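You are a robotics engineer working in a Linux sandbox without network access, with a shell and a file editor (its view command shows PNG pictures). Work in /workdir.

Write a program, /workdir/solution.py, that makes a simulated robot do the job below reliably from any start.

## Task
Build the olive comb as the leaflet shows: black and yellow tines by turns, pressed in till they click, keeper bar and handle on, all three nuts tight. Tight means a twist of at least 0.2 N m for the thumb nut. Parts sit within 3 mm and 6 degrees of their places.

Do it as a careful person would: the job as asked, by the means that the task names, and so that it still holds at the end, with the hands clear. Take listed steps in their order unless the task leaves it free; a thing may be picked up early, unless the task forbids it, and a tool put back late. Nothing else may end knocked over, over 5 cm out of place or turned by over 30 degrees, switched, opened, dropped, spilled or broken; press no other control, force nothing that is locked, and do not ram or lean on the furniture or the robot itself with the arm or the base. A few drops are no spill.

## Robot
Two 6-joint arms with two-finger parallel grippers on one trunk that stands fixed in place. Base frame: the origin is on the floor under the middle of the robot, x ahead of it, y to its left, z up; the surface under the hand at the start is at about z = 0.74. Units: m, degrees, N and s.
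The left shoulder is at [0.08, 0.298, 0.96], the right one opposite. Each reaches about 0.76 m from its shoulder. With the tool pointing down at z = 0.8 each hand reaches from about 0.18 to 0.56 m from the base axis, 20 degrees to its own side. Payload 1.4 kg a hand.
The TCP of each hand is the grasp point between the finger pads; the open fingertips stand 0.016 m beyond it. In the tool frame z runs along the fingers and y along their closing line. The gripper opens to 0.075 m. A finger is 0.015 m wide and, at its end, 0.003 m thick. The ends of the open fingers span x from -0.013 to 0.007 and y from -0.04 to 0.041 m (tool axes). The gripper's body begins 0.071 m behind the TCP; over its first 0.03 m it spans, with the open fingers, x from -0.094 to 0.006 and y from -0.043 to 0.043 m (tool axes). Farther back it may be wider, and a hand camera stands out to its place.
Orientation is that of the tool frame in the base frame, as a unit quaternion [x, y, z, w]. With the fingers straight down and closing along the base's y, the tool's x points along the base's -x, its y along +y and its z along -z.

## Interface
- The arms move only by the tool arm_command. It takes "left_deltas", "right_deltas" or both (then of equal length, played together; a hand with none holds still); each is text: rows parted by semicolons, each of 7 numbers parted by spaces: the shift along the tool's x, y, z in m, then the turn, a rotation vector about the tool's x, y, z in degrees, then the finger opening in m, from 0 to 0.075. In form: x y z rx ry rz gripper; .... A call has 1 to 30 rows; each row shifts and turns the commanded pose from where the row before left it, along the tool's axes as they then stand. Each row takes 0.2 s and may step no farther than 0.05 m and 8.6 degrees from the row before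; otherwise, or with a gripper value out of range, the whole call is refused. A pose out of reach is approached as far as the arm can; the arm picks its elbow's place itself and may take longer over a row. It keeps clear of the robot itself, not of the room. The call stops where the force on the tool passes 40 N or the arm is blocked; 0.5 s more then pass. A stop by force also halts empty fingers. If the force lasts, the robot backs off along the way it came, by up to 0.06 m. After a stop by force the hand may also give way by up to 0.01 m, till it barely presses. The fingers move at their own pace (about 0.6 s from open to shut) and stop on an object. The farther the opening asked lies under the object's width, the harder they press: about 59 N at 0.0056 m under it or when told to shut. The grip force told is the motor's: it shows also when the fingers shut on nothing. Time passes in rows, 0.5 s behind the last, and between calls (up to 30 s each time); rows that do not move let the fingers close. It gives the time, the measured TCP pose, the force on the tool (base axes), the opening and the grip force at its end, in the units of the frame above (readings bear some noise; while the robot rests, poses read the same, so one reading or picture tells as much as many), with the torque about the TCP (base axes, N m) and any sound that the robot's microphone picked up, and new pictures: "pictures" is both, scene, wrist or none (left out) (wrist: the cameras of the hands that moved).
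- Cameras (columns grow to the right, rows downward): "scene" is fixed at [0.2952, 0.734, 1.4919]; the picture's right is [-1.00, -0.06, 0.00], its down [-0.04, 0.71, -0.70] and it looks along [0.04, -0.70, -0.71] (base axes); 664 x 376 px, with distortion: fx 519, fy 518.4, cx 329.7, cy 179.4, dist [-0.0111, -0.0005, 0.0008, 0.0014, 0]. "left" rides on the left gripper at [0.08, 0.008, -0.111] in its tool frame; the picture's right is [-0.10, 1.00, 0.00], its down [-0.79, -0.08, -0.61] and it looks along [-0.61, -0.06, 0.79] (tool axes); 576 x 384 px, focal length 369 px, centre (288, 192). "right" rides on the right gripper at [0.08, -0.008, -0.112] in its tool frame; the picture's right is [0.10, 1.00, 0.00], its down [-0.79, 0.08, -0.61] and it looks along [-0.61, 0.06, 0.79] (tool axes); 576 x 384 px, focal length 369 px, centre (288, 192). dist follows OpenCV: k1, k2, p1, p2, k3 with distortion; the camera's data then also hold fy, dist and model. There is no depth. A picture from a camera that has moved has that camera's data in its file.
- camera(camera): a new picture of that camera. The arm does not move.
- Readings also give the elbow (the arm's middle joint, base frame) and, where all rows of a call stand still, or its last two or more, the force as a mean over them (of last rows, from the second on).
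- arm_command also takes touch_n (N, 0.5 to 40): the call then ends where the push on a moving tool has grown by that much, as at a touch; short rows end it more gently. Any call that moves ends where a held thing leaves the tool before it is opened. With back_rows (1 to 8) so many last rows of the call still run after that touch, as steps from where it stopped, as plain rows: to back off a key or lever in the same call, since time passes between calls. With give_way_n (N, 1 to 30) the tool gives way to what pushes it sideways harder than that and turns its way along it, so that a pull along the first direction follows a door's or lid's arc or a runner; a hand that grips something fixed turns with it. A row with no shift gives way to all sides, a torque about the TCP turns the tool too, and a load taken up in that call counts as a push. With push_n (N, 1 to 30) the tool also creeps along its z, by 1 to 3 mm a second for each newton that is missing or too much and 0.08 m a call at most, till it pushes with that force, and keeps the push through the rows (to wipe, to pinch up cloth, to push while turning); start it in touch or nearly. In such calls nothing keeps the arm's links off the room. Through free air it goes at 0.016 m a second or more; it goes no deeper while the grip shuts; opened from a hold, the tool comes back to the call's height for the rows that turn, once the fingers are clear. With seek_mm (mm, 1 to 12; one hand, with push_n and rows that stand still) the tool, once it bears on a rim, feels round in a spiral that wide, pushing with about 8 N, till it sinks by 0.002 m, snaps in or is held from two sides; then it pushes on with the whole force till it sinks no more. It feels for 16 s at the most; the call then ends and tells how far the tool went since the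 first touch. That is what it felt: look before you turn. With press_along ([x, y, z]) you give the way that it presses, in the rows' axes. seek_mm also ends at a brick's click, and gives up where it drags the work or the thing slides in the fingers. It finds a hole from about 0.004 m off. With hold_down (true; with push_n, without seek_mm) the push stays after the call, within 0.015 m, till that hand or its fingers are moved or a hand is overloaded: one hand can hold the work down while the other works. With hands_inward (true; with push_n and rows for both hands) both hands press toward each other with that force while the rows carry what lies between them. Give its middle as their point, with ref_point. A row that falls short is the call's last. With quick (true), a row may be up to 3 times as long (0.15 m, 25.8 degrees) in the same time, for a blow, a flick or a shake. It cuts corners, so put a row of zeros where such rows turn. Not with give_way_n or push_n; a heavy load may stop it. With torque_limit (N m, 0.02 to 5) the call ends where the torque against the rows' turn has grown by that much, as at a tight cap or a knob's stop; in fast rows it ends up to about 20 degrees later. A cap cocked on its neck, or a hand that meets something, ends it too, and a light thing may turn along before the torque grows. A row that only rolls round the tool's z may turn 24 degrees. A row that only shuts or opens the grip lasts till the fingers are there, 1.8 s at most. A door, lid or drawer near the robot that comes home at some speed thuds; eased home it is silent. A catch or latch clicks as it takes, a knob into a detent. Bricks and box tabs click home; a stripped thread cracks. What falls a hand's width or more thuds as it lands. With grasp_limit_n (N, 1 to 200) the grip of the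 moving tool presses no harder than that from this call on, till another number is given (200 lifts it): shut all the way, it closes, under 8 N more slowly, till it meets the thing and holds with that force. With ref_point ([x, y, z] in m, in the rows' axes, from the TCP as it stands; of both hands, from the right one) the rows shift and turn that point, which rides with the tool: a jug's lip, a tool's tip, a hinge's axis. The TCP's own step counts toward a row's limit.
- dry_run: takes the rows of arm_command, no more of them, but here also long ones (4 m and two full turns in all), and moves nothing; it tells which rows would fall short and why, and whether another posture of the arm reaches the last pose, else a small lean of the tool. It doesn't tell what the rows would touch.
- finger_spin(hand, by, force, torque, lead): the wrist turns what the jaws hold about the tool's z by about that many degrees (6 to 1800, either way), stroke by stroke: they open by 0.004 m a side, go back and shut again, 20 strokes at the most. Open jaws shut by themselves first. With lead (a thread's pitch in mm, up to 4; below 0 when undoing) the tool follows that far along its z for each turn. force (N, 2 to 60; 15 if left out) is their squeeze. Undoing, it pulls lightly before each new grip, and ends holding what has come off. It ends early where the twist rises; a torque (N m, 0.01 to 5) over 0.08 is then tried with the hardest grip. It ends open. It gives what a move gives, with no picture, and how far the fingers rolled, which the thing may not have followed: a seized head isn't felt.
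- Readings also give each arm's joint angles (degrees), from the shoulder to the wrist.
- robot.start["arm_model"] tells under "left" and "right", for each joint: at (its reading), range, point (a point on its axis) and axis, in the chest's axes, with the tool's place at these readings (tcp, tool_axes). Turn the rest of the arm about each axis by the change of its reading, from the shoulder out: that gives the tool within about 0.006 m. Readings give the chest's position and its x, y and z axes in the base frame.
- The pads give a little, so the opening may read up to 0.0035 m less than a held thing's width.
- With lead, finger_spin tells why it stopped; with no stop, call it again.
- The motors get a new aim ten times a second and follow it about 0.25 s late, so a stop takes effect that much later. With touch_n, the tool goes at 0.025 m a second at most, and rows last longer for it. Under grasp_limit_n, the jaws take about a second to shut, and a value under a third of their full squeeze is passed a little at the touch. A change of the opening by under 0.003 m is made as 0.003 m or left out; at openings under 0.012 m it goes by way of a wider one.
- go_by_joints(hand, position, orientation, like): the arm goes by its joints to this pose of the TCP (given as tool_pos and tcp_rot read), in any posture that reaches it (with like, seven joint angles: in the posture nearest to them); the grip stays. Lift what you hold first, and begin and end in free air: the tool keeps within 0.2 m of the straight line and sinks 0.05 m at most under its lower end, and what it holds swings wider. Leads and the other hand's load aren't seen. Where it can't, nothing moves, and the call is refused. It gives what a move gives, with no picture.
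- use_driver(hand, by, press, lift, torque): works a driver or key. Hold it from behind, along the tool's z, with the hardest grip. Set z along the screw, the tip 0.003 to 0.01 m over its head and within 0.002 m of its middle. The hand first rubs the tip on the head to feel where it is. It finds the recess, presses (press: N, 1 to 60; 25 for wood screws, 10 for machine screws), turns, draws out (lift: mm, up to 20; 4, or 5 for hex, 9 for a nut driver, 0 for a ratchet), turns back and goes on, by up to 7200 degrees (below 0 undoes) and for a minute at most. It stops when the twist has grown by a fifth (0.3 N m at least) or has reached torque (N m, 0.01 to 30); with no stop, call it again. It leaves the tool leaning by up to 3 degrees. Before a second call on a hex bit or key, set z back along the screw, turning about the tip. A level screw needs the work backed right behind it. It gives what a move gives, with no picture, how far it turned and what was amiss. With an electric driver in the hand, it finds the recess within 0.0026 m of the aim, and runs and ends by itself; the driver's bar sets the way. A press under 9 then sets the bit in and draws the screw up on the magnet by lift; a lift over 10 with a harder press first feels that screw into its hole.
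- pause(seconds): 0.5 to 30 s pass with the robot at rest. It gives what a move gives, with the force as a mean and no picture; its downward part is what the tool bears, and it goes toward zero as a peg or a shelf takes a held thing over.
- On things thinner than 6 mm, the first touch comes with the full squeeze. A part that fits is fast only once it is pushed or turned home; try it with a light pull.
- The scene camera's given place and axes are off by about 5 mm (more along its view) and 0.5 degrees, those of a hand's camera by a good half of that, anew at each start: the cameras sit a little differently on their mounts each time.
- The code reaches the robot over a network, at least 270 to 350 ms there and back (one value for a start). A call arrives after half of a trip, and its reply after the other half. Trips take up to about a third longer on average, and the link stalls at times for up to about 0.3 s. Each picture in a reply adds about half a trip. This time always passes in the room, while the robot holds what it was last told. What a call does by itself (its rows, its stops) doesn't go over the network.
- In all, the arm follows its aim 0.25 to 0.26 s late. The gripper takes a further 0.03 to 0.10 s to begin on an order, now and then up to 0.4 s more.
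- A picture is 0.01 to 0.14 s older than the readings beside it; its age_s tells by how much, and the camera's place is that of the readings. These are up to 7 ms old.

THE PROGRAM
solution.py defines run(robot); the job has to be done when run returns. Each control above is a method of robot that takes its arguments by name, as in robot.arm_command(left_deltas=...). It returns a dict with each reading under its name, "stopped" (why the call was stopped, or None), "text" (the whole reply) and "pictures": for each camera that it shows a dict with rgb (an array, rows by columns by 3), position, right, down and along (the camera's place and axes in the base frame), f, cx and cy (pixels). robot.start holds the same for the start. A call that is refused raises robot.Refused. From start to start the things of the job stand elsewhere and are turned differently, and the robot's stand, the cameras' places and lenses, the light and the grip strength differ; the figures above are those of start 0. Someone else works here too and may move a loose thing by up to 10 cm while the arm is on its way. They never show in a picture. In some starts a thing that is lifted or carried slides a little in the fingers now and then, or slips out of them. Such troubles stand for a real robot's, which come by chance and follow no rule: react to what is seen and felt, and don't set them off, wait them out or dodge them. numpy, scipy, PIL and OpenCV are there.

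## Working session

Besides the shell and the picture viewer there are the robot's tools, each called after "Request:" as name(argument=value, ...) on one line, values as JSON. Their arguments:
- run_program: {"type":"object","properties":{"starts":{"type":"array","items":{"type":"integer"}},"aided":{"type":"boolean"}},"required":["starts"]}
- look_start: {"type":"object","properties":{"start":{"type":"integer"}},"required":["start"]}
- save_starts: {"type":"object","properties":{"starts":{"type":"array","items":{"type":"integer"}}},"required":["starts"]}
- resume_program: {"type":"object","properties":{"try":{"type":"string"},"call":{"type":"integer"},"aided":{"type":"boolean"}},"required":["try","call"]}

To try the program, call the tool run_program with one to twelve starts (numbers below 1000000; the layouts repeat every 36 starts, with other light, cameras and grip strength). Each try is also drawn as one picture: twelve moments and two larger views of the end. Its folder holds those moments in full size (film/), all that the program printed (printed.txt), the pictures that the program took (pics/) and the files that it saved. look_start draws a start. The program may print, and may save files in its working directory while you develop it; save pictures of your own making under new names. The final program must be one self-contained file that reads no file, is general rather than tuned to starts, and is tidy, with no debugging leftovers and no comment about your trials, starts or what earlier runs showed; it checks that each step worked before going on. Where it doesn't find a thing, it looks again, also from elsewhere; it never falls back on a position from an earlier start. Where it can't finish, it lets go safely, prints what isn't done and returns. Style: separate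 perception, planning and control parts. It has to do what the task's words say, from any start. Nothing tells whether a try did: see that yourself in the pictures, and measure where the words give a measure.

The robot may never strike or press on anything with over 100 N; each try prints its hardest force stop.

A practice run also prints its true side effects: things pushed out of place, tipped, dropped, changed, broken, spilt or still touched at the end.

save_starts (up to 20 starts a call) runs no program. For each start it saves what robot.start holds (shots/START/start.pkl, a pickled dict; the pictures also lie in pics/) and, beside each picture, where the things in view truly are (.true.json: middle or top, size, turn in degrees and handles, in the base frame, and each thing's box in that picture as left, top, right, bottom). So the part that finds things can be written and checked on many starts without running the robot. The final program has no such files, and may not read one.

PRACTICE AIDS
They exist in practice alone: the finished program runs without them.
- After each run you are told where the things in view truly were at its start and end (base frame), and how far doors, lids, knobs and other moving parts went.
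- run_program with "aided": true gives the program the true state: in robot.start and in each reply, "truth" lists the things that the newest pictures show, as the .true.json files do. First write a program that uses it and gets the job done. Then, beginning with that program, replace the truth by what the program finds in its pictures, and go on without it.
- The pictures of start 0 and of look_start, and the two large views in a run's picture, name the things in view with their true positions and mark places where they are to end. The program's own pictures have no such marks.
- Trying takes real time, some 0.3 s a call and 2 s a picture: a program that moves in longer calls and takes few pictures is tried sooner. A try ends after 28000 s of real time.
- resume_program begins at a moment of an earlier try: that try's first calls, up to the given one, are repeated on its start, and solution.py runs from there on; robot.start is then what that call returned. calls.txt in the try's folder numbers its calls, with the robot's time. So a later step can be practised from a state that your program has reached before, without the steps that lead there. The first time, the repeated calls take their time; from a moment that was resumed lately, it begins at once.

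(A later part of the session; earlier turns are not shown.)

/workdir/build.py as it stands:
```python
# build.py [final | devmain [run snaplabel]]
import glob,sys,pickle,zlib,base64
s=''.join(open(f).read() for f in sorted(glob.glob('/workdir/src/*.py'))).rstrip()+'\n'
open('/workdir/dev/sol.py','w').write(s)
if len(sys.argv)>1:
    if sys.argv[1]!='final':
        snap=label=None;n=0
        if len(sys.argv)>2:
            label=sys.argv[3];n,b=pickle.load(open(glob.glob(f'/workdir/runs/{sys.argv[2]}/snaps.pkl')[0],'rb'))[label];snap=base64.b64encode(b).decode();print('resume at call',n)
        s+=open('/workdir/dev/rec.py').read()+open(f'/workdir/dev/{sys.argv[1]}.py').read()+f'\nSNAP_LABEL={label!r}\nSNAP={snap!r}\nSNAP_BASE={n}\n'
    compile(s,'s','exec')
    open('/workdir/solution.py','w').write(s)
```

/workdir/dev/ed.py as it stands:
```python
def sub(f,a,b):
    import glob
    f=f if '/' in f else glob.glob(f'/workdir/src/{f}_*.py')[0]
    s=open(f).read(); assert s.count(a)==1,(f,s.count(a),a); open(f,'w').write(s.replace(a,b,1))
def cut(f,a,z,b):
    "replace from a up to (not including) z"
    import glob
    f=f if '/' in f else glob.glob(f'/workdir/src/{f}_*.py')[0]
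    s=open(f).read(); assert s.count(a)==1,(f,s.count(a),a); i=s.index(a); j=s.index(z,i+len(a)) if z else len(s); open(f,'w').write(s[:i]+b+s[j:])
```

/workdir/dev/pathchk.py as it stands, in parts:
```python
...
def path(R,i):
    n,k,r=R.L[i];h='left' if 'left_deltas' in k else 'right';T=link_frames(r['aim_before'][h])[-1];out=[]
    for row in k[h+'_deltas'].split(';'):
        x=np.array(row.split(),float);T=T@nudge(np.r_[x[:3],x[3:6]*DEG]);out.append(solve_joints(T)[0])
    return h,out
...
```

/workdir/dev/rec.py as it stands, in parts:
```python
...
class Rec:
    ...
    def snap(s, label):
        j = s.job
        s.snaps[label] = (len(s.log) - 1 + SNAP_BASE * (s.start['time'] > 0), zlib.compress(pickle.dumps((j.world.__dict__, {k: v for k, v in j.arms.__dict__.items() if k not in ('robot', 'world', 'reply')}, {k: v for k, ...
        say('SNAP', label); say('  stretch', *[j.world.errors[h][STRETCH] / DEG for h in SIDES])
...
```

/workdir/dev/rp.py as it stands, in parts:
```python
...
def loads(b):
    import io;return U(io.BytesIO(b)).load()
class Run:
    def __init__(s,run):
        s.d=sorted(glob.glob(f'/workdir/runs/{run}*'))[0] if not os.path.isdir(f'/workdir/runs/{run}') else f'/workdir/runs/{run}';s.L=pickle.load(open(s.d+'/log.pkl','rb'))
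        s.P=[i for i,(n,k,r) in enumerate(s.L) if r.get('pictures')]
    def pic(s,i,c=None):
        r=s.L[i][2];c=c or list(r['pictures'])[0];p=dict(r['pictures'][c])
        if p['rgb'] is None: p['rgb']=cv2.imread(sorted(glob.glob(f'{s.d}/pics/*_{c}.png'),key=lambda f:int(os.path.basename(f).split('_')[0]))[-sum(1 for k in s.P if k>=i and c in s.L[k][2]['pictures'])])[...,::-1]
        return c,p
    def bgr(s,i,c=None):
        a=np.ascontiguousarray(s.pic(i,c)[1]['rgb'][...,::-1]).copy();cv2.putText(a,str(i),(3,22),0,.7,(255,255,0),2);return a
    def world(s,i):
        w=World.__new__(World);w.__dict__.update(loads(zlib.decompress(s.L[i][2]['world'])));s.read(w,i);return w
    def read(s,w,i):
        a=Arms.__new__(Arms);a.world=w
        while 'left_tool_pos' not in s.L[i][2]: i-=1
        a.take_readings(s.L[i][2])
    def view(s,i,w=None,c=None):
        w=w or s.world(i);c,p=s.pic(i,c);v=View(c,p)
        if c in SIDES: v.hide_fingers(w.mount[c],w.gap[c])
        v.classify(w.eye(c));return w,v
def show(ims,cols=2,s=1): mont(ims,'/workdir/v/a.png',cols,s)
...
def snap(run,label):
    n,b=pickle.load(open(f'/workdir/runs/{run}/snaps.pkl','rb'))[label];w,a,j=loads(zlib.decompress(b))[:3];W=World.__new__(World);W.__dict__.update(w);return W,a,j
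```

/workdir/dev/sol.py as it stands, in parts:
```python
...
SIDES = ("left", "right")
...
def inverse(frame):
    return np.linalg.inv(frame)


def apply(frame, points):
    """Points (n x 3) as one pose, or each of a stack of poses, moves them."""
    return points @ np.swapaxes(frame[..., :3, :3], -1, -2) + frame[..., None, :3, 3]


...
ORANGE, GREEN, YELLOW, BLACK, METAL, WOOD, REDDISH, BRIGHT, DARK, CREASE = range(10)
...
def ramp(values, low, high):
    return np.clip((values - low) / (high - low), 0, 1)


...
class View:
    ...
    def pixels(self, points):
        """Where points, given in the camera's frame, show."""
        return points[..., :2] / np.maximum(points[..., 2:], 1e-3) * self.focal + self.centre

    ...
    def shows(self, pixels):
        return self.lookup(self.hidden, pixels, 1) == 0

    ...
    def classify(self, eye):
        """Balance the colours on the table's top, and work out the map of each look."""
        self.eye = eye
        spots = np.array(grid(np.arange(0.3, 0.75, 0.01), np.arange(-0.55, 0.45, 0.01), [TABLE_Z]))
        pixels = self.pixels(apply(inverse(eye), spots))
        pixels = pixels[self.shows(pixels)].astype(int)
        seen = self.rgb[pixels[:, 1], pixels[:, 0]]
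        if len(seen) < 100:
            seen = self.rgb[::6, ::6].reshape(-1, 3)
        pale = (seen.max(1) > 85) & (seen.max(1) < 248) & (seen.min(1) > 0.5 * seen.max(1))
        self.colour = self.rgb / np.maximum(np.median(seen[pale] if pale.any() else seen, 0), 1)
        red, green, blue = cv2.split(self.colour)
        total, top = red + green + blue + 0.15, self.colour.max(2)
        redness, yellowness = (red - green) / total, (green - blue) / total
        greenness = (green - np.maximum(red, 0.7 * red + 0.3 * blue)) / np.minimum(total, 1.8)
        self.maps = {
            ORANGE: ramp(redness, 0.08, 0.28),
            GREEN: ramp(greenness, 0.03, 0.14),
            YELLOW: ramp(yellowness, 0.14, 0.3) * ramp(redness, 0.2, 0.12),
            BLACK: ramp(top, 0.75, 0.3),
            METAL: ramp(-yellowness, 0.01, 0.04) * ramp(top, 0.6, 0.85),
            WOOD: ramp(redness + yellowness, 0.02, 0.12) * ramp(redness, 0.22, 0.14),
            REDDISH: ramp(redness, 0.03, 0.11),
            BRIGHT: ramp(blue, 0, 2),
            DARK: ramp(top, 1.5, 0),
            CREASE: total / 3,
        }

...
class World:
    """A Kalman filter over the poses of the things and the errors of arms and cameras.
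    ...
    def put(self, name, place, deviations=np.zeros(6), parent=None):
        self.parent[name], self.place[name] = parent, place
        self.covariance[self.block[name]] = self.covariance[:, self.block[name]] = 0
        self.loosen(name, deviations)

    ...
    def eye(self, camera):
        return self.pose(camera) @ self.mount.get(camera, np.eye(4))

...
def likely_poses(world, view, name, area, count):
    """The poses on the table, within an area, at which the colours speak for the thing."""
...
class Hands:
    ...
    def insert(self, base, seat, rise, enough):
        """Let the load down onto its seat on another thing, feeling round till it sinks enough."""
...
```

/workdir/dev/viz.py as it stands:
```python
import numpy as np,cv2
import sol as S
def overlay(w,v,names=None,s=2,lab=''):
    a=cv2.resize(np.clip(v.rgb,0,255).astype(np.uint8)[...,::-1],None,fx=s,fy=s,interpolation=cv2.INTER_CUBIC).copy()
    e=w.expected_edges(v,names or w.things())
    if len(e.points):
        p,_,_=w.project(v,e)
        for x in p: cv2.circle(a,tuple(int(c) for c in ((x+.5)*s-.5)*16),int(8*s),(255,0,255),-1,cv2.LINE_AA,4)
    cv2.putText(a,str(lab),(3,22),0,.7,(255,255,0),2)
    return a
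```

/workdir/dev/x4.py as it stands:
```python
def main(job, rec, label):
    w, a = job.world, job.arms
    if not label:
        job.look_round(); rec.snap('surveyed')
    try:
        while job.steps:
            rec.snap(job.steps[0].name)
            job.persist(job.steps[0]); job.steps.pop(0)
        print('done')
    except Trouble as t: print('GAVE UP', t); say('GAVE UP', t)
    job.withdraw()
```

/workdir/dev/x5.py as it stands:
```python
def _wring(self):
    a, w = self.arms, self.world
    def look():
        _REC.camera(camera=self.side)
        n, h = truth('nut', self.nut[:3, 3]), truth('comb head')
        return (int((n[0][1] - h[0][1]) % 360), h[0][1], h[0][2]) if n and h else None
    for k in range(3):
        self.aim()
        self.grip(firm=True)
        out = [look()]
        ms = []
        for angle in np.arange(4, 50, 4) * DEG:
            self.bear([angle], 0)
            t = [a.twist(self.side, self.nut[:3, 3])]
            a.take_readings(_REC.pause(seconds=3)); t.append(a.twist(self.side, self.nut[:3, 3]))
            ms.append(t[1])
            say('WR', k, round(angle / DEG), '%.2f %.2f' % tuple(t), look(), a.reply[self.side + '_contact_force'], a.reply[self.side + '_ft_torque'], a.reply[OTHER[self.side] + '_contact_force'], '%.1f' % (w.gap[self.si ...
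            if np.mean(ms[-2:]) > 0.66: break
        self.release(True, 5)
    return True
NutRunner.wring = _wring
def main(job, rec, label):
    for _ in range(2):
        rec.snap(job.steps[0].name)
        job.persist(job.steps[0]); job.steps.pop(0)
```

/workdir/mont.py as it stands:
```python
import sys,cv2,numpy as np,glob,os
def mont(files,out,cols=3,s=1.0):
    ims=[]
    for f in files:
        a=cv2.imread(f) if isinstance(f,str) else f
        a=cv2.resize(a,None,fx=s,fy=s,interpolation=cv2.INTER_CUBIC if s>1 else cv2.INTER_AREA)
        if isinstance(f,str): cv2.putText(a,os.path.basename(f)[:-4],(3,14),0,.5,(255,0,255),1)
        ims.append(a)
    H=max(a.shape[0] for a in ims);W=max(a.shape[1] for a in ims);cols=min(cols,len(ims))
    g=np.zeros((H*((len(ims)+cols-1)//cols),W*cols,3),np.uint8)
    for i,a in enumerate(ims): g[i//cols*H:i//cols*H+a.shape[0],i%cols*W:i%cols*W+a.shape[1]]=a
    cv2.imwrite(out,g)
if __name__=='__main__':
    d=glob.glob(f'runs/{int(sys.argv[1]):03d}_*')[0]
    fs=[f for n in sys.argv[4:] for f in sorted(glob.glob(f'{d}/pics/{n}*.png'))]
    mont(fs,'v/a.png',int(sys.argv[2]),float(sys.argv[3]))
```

View /workdir/v/a.png

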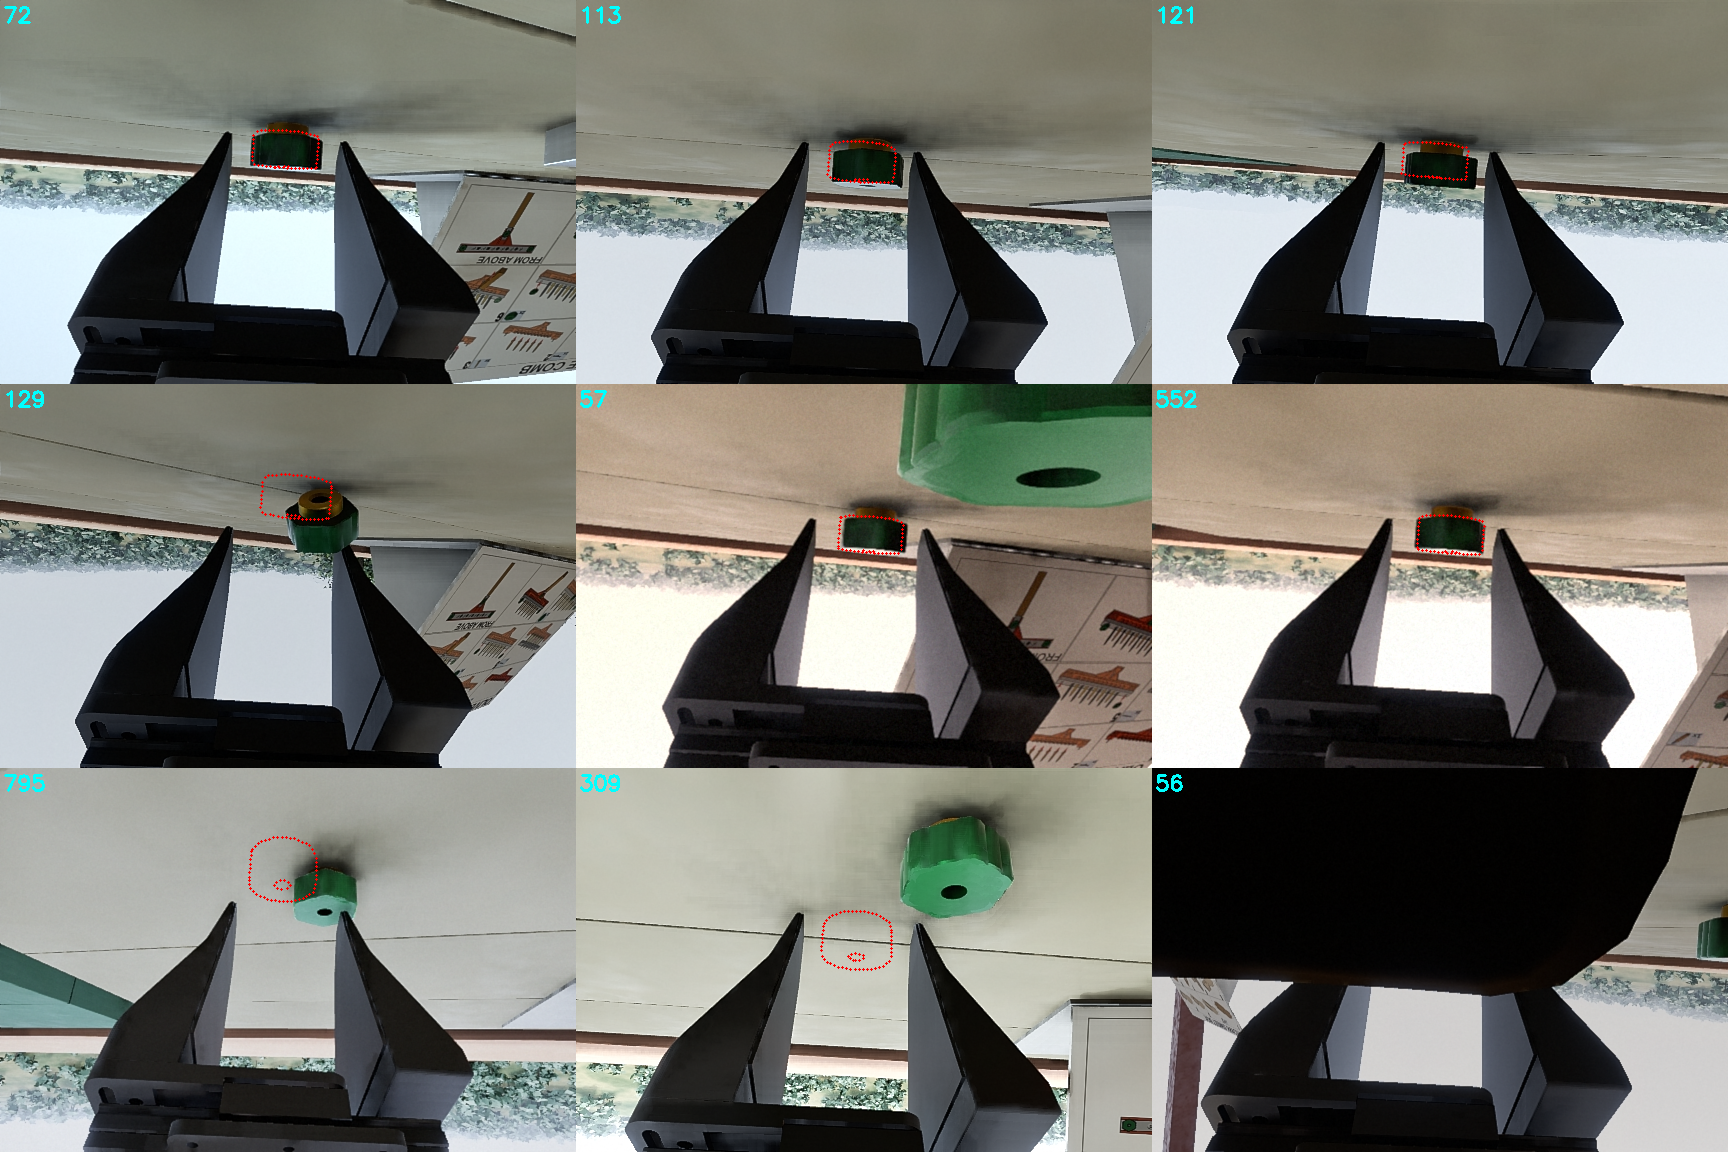

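```bash
cd /workdir && export OMP_NUM_THREADS=1 && python - <<'E'
import sys; sys.path.insert(0,'dev')
from ed import *
sub('dev/rp.py',"class Run:",'''def upgraded(d):
    w=World.__new__(World);w.__dict__.update(d)
    if len(w.errors['left'])==27:
        n=World(dict(right=[1,0,0],down=[0,1,0],along=[0,0,1],position=[0,0,0]))
        idx=np.concatenate([np.delete(b,np.arange(12,18)) if k in SIDES else b for k,b in n.block.items()])
        n.covariance[np.ix_(idx,idx)]=w.covariance;w.covariance=n.covariance;w.block=n.block
        w.errors={s:np.insert(e,12,np.zeros(6)) for s,e in w.errors.items()}
    return w
class Run:''')
sub('dev/rp.py',"w=World.__new__(World);w.__dict__.update(loads(zlib.decompress(s.L[i][2]['world'])))","w=upgraded(loads(zlib.decompress(s.L[i][2]['world'])))")
sub('dev/rp.py',"W=World.__new__(World);W.__dict__.update(w);return W,a,j","return upgraded(w),a,j")
E
cat > dev/sun.py <<'E'
import sys; sys.path.insert(0,'dev')
from rp import *
R=Run('021_start77')
ims=[]
for p in np.array([[.641,-.281,.748],[.294,-.371,.748]]):
  n=0
  for i in R.P[1:]:
    if i>66 or n>=8: break
    w,v=R.view(i); px=v.pixels(apply(inverse(v.eye),p[None]))
    if v.shows(px)[0]:
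        n+=1;w.put('nut 3',np.eye(4)); lp=likely_poses(w,v,'nut 3',[(x-.05,x+.05) for x in p[:2]],2)
        x,y=px[0].astype(int); print(i,v.camera,[(round(float(s),2),(q[:2,3]*1e3).round()) for s,q in lp], v.rgb[y,x],v.colour[y,x])
        a=R.bgr(i); g=cv2.cvtColor((v.maps[GREEN]*255).astype(np.uint8),cv2.COLOR_GRAY2BGR)
        c=lambda a:cv2.resize(cv2.getRectSubPix(a,(70,70),(int(x),int(y))),None,fx=2,fy=2,interpolation=cv2.INTER_NEAREST)
        ims.append(np.vstack([c(a),c(g)]))
show(ims,8,1)
E
python dev/sun.py
```

```text
5 right [(0.66, array([ 645., -283.]))] [37.59 61.24 22.81] [0.24 0.42 0.18]
7 scene [] [35.66 34.57 37.43] [0.21 0.2  0.21]
11 right [(0.62, array([ 630., -296.]))] [198.97 221.85 189.33] [0.89 1.05 1.  ]
13 right [(0.82, array([ 633., -291.]))] [177.   202.43 170.37] [1.09 1.34 1.26]
15 right [(0.49, array([ 629., -289.]))] [194.2  216.03 187.04] [0.95 1.11 1.09]
17 right [(0.65, array([ 632., -290.]))] [218.1  237.84 208.58] [0.92 1.06 1.03]
21 scene [] [63.23 65.03 72.59] [0.36 0.37 0.4 ]
29 right [(0.64, array([ 635., -291.]))] [204.62 222.45 197.59] [0.9  1.03 1.02]
7 scene [] [21.72 21.45 21.41] [0.13 0.13 0.12]
21 scene [] [21.1  20.23 20.93] [0.12 0.12 0.12]
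25 right [(0.93, array([ 291., -375.]))] [ 47.13 126.65  68.68] [0.29 0.84 0.54]
27 right [(1.0, array([ 290., -378.]))] [ 48.15 128.14  71.73] [0.29 0.82 0.54]
33 scene [] [16.07 16.17 16.98] [0.09 0.09 0.09]
37 right [(0.93, array([ 292., -377.]))] [ 45.05 122.16  66.03] [0.29 0.84 0.54]
52 left [] [158.31 154.31 133.98] [0.98 0.99 0.99]
63 right [(0.97, array([ 293., -379.]))] [ 51.06 128.07  72.8 ] [0.3  0.8  0.54]
```

View /workdir/v/a.png

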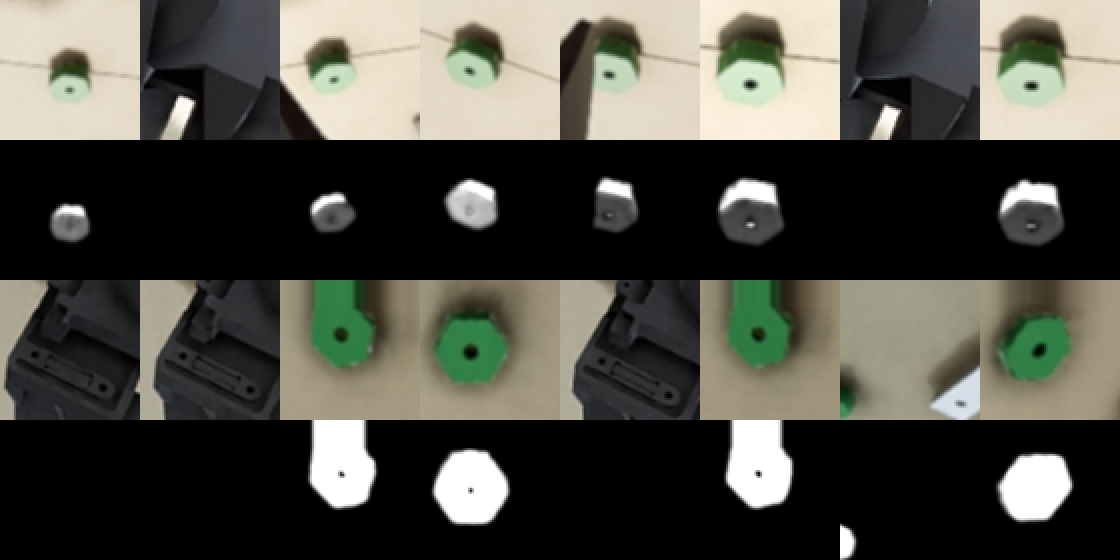

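```bash
cd /workdir && export OMP_NUM_THREADS=1 && python - <<'E'
import sys; sys.path.insert(0,'dev')
from ed import *
sub('c','''        self.maps = {
            ORANGE: ramp(redness, 0.08, 0.28),
            GREEN: ramp(greenness, 0.03, 0.14),''','''        glare = ramp(self.rgb[..., 1], 170, 225)      # washes colours out
        self.maps = {
            ORANGE: ramp(redness, 0.08, 0.28),
            GREEN: ramp(greenness, 0.03, 0.14 - 0.07 * glare),''')
E
python build.py x4; python dev/sun.py | head -8; python - <<'E'
import sys; sys.path.insert(0,'/workdir/dev')
from rp import *
for d in sorted(glob.glob('/workdir/runs/021*')):
    R=Run(os.path.basename(d)); worst=(0,0)
    for i in R.P[1:24]:
        w,v=R.view(i); r,g,b=cv2.split(v.colour); gr=(g-np.maximum(r,.7*r+.3*b))/np.minimum(r+g+b+.15,1.8)
        worst=max(worst,(int(((v.maps[GREEN]>.4)&(ramp(gr,.03,.14)<=.4)).sum()),i))
    print(d[-12:],worst,end='; ')
E
```

```text
5 right [(0.99, array([ 655., -283.]))] [37.59 61.24 22.81] [0.24 0.42 0.18]
7 scene [] [35.66 34.57 37.43] [0.21 0.2  0.21]
11 right [(0.93, array([ 641., -293.]))] [198.97 221.85 189.33] [0.89 1.05 1.  ]
13 right [(1.0, array([ 641., -290.]))] [177.   202.43 170.37] [1.09 1.34 1.26]
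15 right [(0.61, array([ 631., -289.]))] [194.2  216.03 187.04] [0.95 1.11 1.09]
17 right [(0.79, array([ 646., -290.]))] [218.1  237.84 208.58] [0.92 1.06 1.03]
21 scene [] [63.23 65.03 72.59] [0.36 0.37 0.4 ]
29 right [(0.69, array([ 647., -289.]))] [204.62 222.45 197.59] [0.9  1.03 1.02]
021_start104 (1690, 7); 021_start106 (1540, 7); /021_start37 (2631, 15); /021_start38 (186, 25); /021_start44 (1247, 36); /021_start45 (2215, 47); /021_start50 (462, 26); /021_start51 (943, 21); /021_start54 (78, 21); /021_start59 (252, 36); /021_start60 (4352, 19); /021_start77 (5344, 11); 
```

```bash
cd /workdir && for i in 1 2 3 6 7 8; do echo "--- x$i"; head -22 dev/x$i.py | cut -c1-170; done; cat dev/tight.py
```

```text
--- x1
def main(job, rec, label):
    w, a = job.world, job.arms
    job.survey(); rec.snap('surveyed')
    for h in SIDES: say(h, w.errors[h][ZEROS]/DEG, w.errors[h][:3]/MM)
    for n in ('head','rack','bar','handle',*NUTS): say(n, w.pose(n)[:3,3]/MM, yaw_of(w.pose(n))/DEG)
    h='left'
    def err(goal,tag):
        say(tag,(w.pose(h)[:3,3]-goal[:3,3])/MM,'q',(w.joints[h]-w.joints_for(h,goal)[0])/DEG,'lead',(a.aim[h]-w.joints[h])/DEG,a.reply[h+'_contact_force'],w.gap[h]/MM)
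    def settle(goal):
        err(goal,' arrive')
        for i in range(3): a.glide(h,goal); err(goal,'  settle')
    for k,(name,sock,L) in enumerate([('yellow tine 1',1,20),('yellow tine 2',3,10),('yellow tine 3',5,20)]):
        p=apply(w.pose(name),np.array([[0,0,0.042]]))[0]
        for lean in (L,15,10,5,0):
            G=shift(*p)@leaning(bearing(h,p),lean*DEG)
            if in_reach(w,h,G): break
        say('lean',lean)
        a.opening[h]=.03
        a.travel(h,shift(z=.055)@G); confirm(w,a.view(h),'rack')
        p=apply(w.pose(name),np.array([[0,0,0.042]]))[0];G[:3,3]=p
        a.glide(h,G); settle(G); confirm(w,a.view(h),'rack')
        a.set_fingers(h,0); err(G,'gripped')
--- x2
def main(job, rec, label):
    w, a = job.world, job.arms
    h='right'
    def err(goal,tag):
        say(tag,(w.pose(h)[:3,3]-goal[:3,3])/MM,'q',(w.joints[h]-w.joints_for(h,goal)[0])/DEG,'lead',(a.aim[h]-w.joints[h])/DEG,a.reply[h+'_contact_force'],a.reply[h+'_ft
    if not label:
        job.survey(); rec.snap('surveyed')
        for s in SIDES: say(s, w.errors[s][ZEROS]/DEG, w.errors[s][:3]/MM)
        for n in ('head','rack','bar','handle',*NUTS): say(n, w.pose(n)[:3,3]/MM, yaw_of(w.pose(n))/DEG)
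        for h,x,L in (('left',-.06,20),('right',.1,0)):
            p=apply(w.pose('head'),np.array([[x,0,.085]]))[0]
            G=shift(*p)@leaning(bearing(h,p),L*DEG);a.travel(h,G);q0=a.aim[h];confirm(w,a.view(h),'head')
            for k,d in enumerate(np.r_[np.arange(0,1.01,.2),np.arange(.9,-1.01,-.1),np.arange(-.9,1.01,.1)]):
                a.play(h,[q0+d*DEG*np.array([1,1,-1,1,1,1])])
                say('H',h,'%.1f'%d,(w.joints[h]-q0)/DEG*[1,1,-1,1,1,1],a.reply[h+'_contact_force'])
                if k%10==5: confirm(w,a.view(h),'head');say('   local',w.errors[h][LOCAL][:3]/MM,w.errors[h][LOCAL][3:]/DEG)
            a.travel(h,parking(h))
        name=min(NUTS,key=lambda n:length(w.pose(n)[:2,3]-ARM_BASE[h][:2,3]))
        def grip():
            p=apply(w.pose(name),np.array([[0,0,.021]]))[0]
            return next(G for G in (shift(*p)@leaning(bearing(h,p),L*DEG) for L in (0,5,10,15,20)) if in_reach(w,h,G,5*MM))
        a.opening[h]=.045;a.travel(h,shift(z=.04)@grip());confirm(w,a.view(h),name)
--- x3
def main(job, rec, label):
    w, a = job.world, job.arms
    h='right';name=job.name;st=BAR_STUDS[0]
    def tau():
        f=link_frames(w.joints[h]);F=np.array(a.reply[h+'_contact_force']);return joint_twists(f).T@np.r_[F,np.cross(f[-1][:3,3],F)+a.reply[h+'_ft_torque']]
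    def err(goal,tag):
        say(tag,(w.pose(h)[:3,3]-goal[:3,3])/MM,'lead',(a.aim[h]-w.joints[h])/DEG,'tau',tau(),w.gap[h]/MM,a.reply[h+'_gripper_force'])
    c=w.pose(h)[:3,3].copy();b=bearing(h,c)
    def T(roll,dz=0): return shift(*c)@shift(z=dz)@leaning(b+roll*DEG,0)
    def arc(r0,r1,dz,n): return w.joints_for(h,np.array([T(r0+(r1-r0)*s,dz*s) for s in np.linspace(0,1,n+1)[1:]]))[0]
    a.set_fingers(h,0,grasp_limit_n=12)
    for k in range(12):
        a.follow(h,arc(40,-80,-.5*MM,16),torque_limit=.2);c[2]-=.5*MM;err(T(-80),'stroke')
        a.set_fingers(h,.036)
        a.follow(h,arc(-80,40,0,16))
        if k%3==2:
            w.loosen('head',spread(2,0,0,1));confirm(w,a.view(h),'head');say(truth('nut',c),truth('head'))
        a.set_fingers(h,0,grasp_limit_n=12);err(T(40),'  regrip')
--- x6
def main(job, rec, label):
    w, a = job.world, job.arms
    seed = int(abs(rec.start['right_tool_pos'][1]) * 1e4); rng = np.random.default_rng(seed); out = []
    for side in SIDES:
        a.park(OTHER[side]); sg = 1 if side == 'left' else -1
        a.travel(side, shift(0.35, sg * 0.3, 0.97) @ leaning(0, 0), alone=False)
        T0 = ARM_BASE[side] @ link_frames(a.aim[side])[-1]
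        n = 0
        while n < 130:
            y = sg * rng.uniform(-0.15, 0.55); z = rng.choice([rng.uniform(0.755, 0.85), rng.uniform(0.755, 1.0)])
            lean = rng.uniform(-15, 53) * DEG; hd = bearing(side, np.array([0.3, y])) + rng.uniform(-105, 105) * DEG
            xs = np.arange(0.46, 0.1, -0.008); Ts = np.array([shift(x, y, z) @ leaning(hd, lean) for x in xs])
            q, sp = solve_joints(inverse(ARM_BASE[side]) @ Ts); ok = (sp > 0.005) & ((q > JOINT_LOW) & (q < JOINT_HIGH)).all(1)
            if ok.sum() < 5: continue
            i0 = ok.argmax(); i1 = i0 + np.r_[ok[i0:], False].argmin(); Ts = Ts[i0:i1]
            Ts = np.concatenate([Ts[:-20:3], Ts[-20:]])[:28]
            seq = [T0, Ts[0]] + list(Ts[1:]); gap = rng.choice([0.036, 0.02, 0.075], p=[.6, .2, .2])
            rows = '; '.join(' '.join('%.5f' % v for v in (*(inverse(p) @ r)[:3, 3], *(rotation_vector(inverse(p) @ r) / DEG), gap)) for p, r in zip(seq, seq[1:]))
            try: t = rec.robot.dry_run(**{side + '_deltas': rows})['text']
            except rec.Refused as e: t = 'REFUSED ' + str(e)
            out.append((side, Ts, gap, t)); n += 1
    pickle.dump(out, open('dry.pkl', 'wb'))
--- x7
def _wr(self):
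    self.aim(); self.grip(firm=True); w = self.world
    for angle in np.arange(0, min(self.span / DEG, 76) + 1, 4) * DEG:
        self.bear([angle], HOLD_DOWN); r = self.arms.reply
        tw = self.arms.twist(self.side, self.nut[:3, 3]); _OUT.pop(); _OUT.pop()
        if round(angle / DEG) % 8 == 0: self.arms.view(self.side); t = (truth('nut', self.nut[:3, 3]), truth('head'))
        else: t = ''
        say('WR', round(angle / DEG), float(tw), r[self.side + '_ft_torque'], r[self.side + '_contact_force'], t)
    self.release(True, 10)
    return True
NutRunner.wring = _wr
def probe_body(job, rec):
    w, a = job.world, job.arms
    rng = np.random.default_rng(1); out = []
    for side in SIDES:
        a.park(OTHER[side]); sg = 1 if side == 'left' else -1
        a.travel(side, shift(0.35, sg * 0.3, 0.97) @ leaning(0, 0), alone=False)
        T0 = ARM_BASE[side] @ link_frames(a.aim[side])[-1]
        for y, hd in grid((0.1, 0.3), (-90, 0, 90)):
            Ts = np.array([shift(x, y * sg, 0.76) @ leaning(hd * DEG, 0) for x in np.arange(0.3, 0.15, -0.008)]); seq = [T0, *Ts]
            rows = '; '.join(' '.join('%.5f' % v for v in (*(inverse(p) @ r)[:3, 3], *(rotation_vector(inverse(p) @ r) / DEG), .04)) for p, r in zip(seq, seq[1:]))
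            t = rec.robot.dry_run(**{side + '_deltas': rows})['text']
--- x8
def _wr(self):
    global HOLD_DOWN, FOOTING
    w = self.world; keep = HOLD_DOWN, FOOTING
    def tr():
        self.arms.view(self.side); n, h = truth('nut', self.nut[:3, 3]), truth('head')
        return (round((n[0][1] - h[0][1]) % 360) if n and h else None, h[0][1] if h else None)
    first = True
    for F, foot, a0 in [(34, 30, 0), (34, 30, 0), (34, 30, 60), (25, 18, 0), (34, 18, 0), (34, 45, 0), (34, 45, 60), (25, 45, 0)]:
        HOLD_DOWN, FOOTING = F, foot * MM
        self.aim()
        if a0:
            if self.span < 100 * DEG: continue
            self.hold = turn(z=-a0 * DEG) @ self.hold; self.arms.glide(self.side, self.nut @ self.hold); self.arms.settle(self.side, self.nut @ self.hold, 1.2 * MM)
        t0 = tr(); self.grip(firm=True); tw, fz, zs = [], [], []
        for angle in np.arange(3, 28 if first else 19, 3) * DEG:
            self.bear([angle], HOLD_DOWN); r = self.arms.reply
            tw.append(round(100 * self.arms.twist(self.side, self.nut[:3, 3]))); _OUT.pop(); _OUT.pop()
            fz.append(r[self.side + '_contact_force'][2]); zs.append(r[self.side + '_tool_pos'][2])
        closing = abs(w.pose(self.side)[:3, 1] @ w.pose('head')[:3, 0])
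        self.release(True, 5); t1 = tr()
        say('WR', F, foot, a0, 'along %.2f' % closing, 'Fz %.0f max %.0f' % (np.mean(fz), max(fz)), 'sank %.1f' % ((zs[0] - zs[-1]) * 1e3), tw, t0, t1)
        first = False
from rp import *
import re
def segs_of(d):
    lines=open(d+'/out.txt').read().split('\n');segs=[];st=None
    for l in lines:
        m=re.match(r'\[(\d+) ',l)
        if not m: continue
        i=int(m[1])
        if 'SNAP' in l and 'trouble' not in l or 'GAVE' in l or 'real time' in l:
            if st: segs.append((st,i,nut));st=None
            nut=l[-5:] if 'SNAP nut' in l else None
        if '> let_go head' in l and nut: st=i
    return lines,segs
for d in sorted(glob.glob(f'/workdir/runs/{sys.argv[1]}*')):
    R=Run(os.path.basename(d));lines,segs=segs_of(d)
    for a,b,n in segs:
        out=[]
        for i in [i for i in R.P if a<=i<=b]:
            T=R.L[i][2]['truth'];w=R.world(i);H=[t for t in T if t['name']=='comb head']
            if not H: continue
            H=H[0];p=(on_table(*H['centre'][:2],H['yaw']*DEG)@shift(y=.035)@w.place[n])[:3,3]
            N=[t for t in T if 'nut' in t['name'] and length(t['centre'][:2]-p[:2])<.015]
            if N: out.append((N[0]['yaw']-H['yaw'],N[0]['centre'][2]))
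        tw=[l.split()[-1][1:4] for l in lines if '< twist' in l and a<=int(l[1:].split()[0])<=b]
        if out: print(d[-2:],n,[int((y-out[0][0])%360) for y,z in out],out[0][1],out[-1][1],*tw[-6:])
```

```bash
cd /workdir && export OMP_NUM_THREADS=1 && python - <<'E'
import sys; sys.path.insert(0,'/workdir/dev')
from rp import *
ims=[]
for r,i in (('77',11),('77',29),('60',19),('37',15)):
    R=Run('021_start'+r); w,v=R.view(i); ims.append(np.vstack([R.bgr(i),cv2.cvtColor((v.maps[GREEN]*255).astype(np.uint8),cv2.COLOR_GRAY2BGR)]))
show(ims,4,.7)
E
```

```text
(no output)
```

View /workdir/v/a.png

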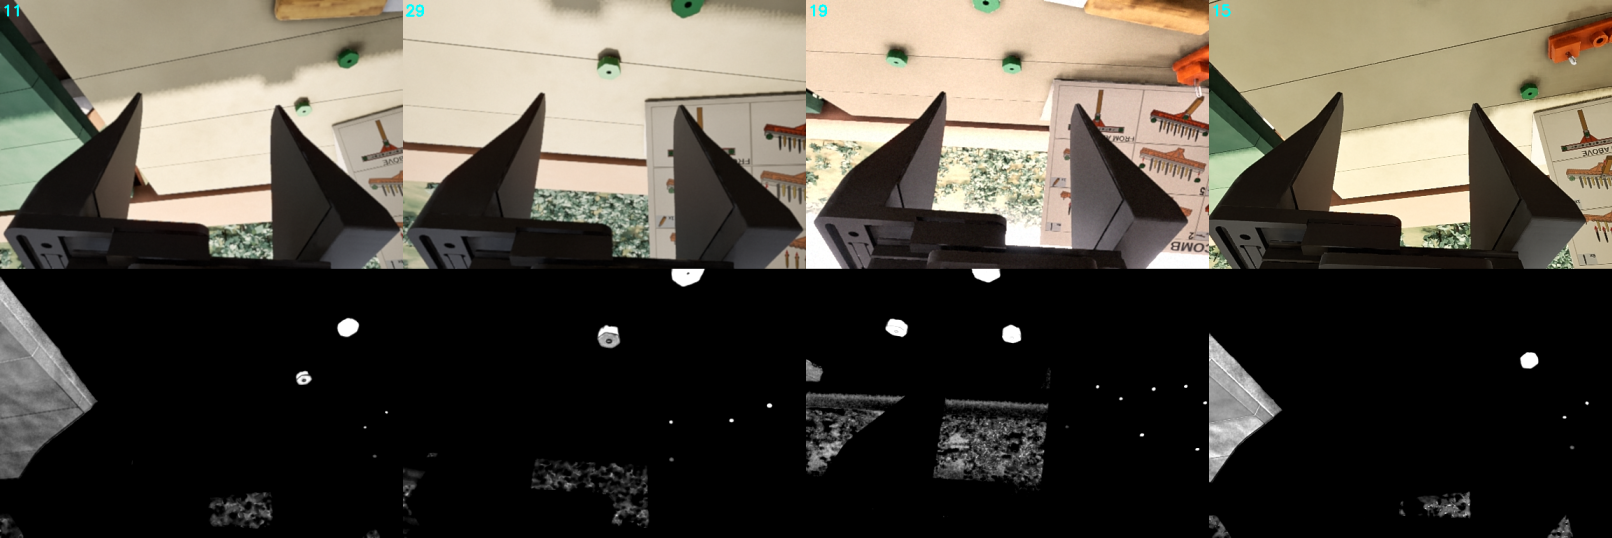

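```bash
cd /workdir && export OMP_NUM_THREADS=1 && python - <<'E'
import sys; sys.path.insert(0,'dev')
from ed import *
sub('c',"ramp(greenness, 0.03, 0.14 - 0.07 * glare)","ramp(greenness, 0.03 - 0.01 * glare, 0.14 - 0.08 * glare)")
s=open('dev/x4.py').read().replace("rec.snap('surveyed')","rec.snap('surveyed'); job.steps = job.steps[11:]")
open('dev/x5.py','w').write(s)
E
python build.py x5; python dev/sun.py | head -8; python dev/fake2.py 34;  grep "TROUBLE\|GAVE\|real time" /tmp/out.txt
```

```text
5 right [(1.0, array([ 655., -281.]))] [37.59 61.24 22.81] [0.24 0.42 0.18]
7 scene [] [35.66 34.57 37.43] [0.21 0.2  0.21]
11 right [(0.97, array([ 641., -291.]))] [198.97 221.85 189.33] [0.89 1.05 1.  ]
13 right [(1.0, array([ 641., -290.]))] [177.   202.43 170.37] [1.09 1.34 1.26]
15 right [(0.62, array([ 631., -289.]))] [194.2  216.03 187.04] [0.95 1.11 1.09]
17 right [(0.99, array([ 646., -290.]))] [218.1  237.84 208.58] [0.92 1.06 1.03]
21 scene [] [63.23 65.03 72.59] [0.36 0.37 0.4 ]
29 right [(0.9, array([ 646., -289.]))] [204.62 222.45 197.59] [0.9  1.03 1.02]
done
[479 1136] real time 42.83 cpu 43.90 pictures 71
```

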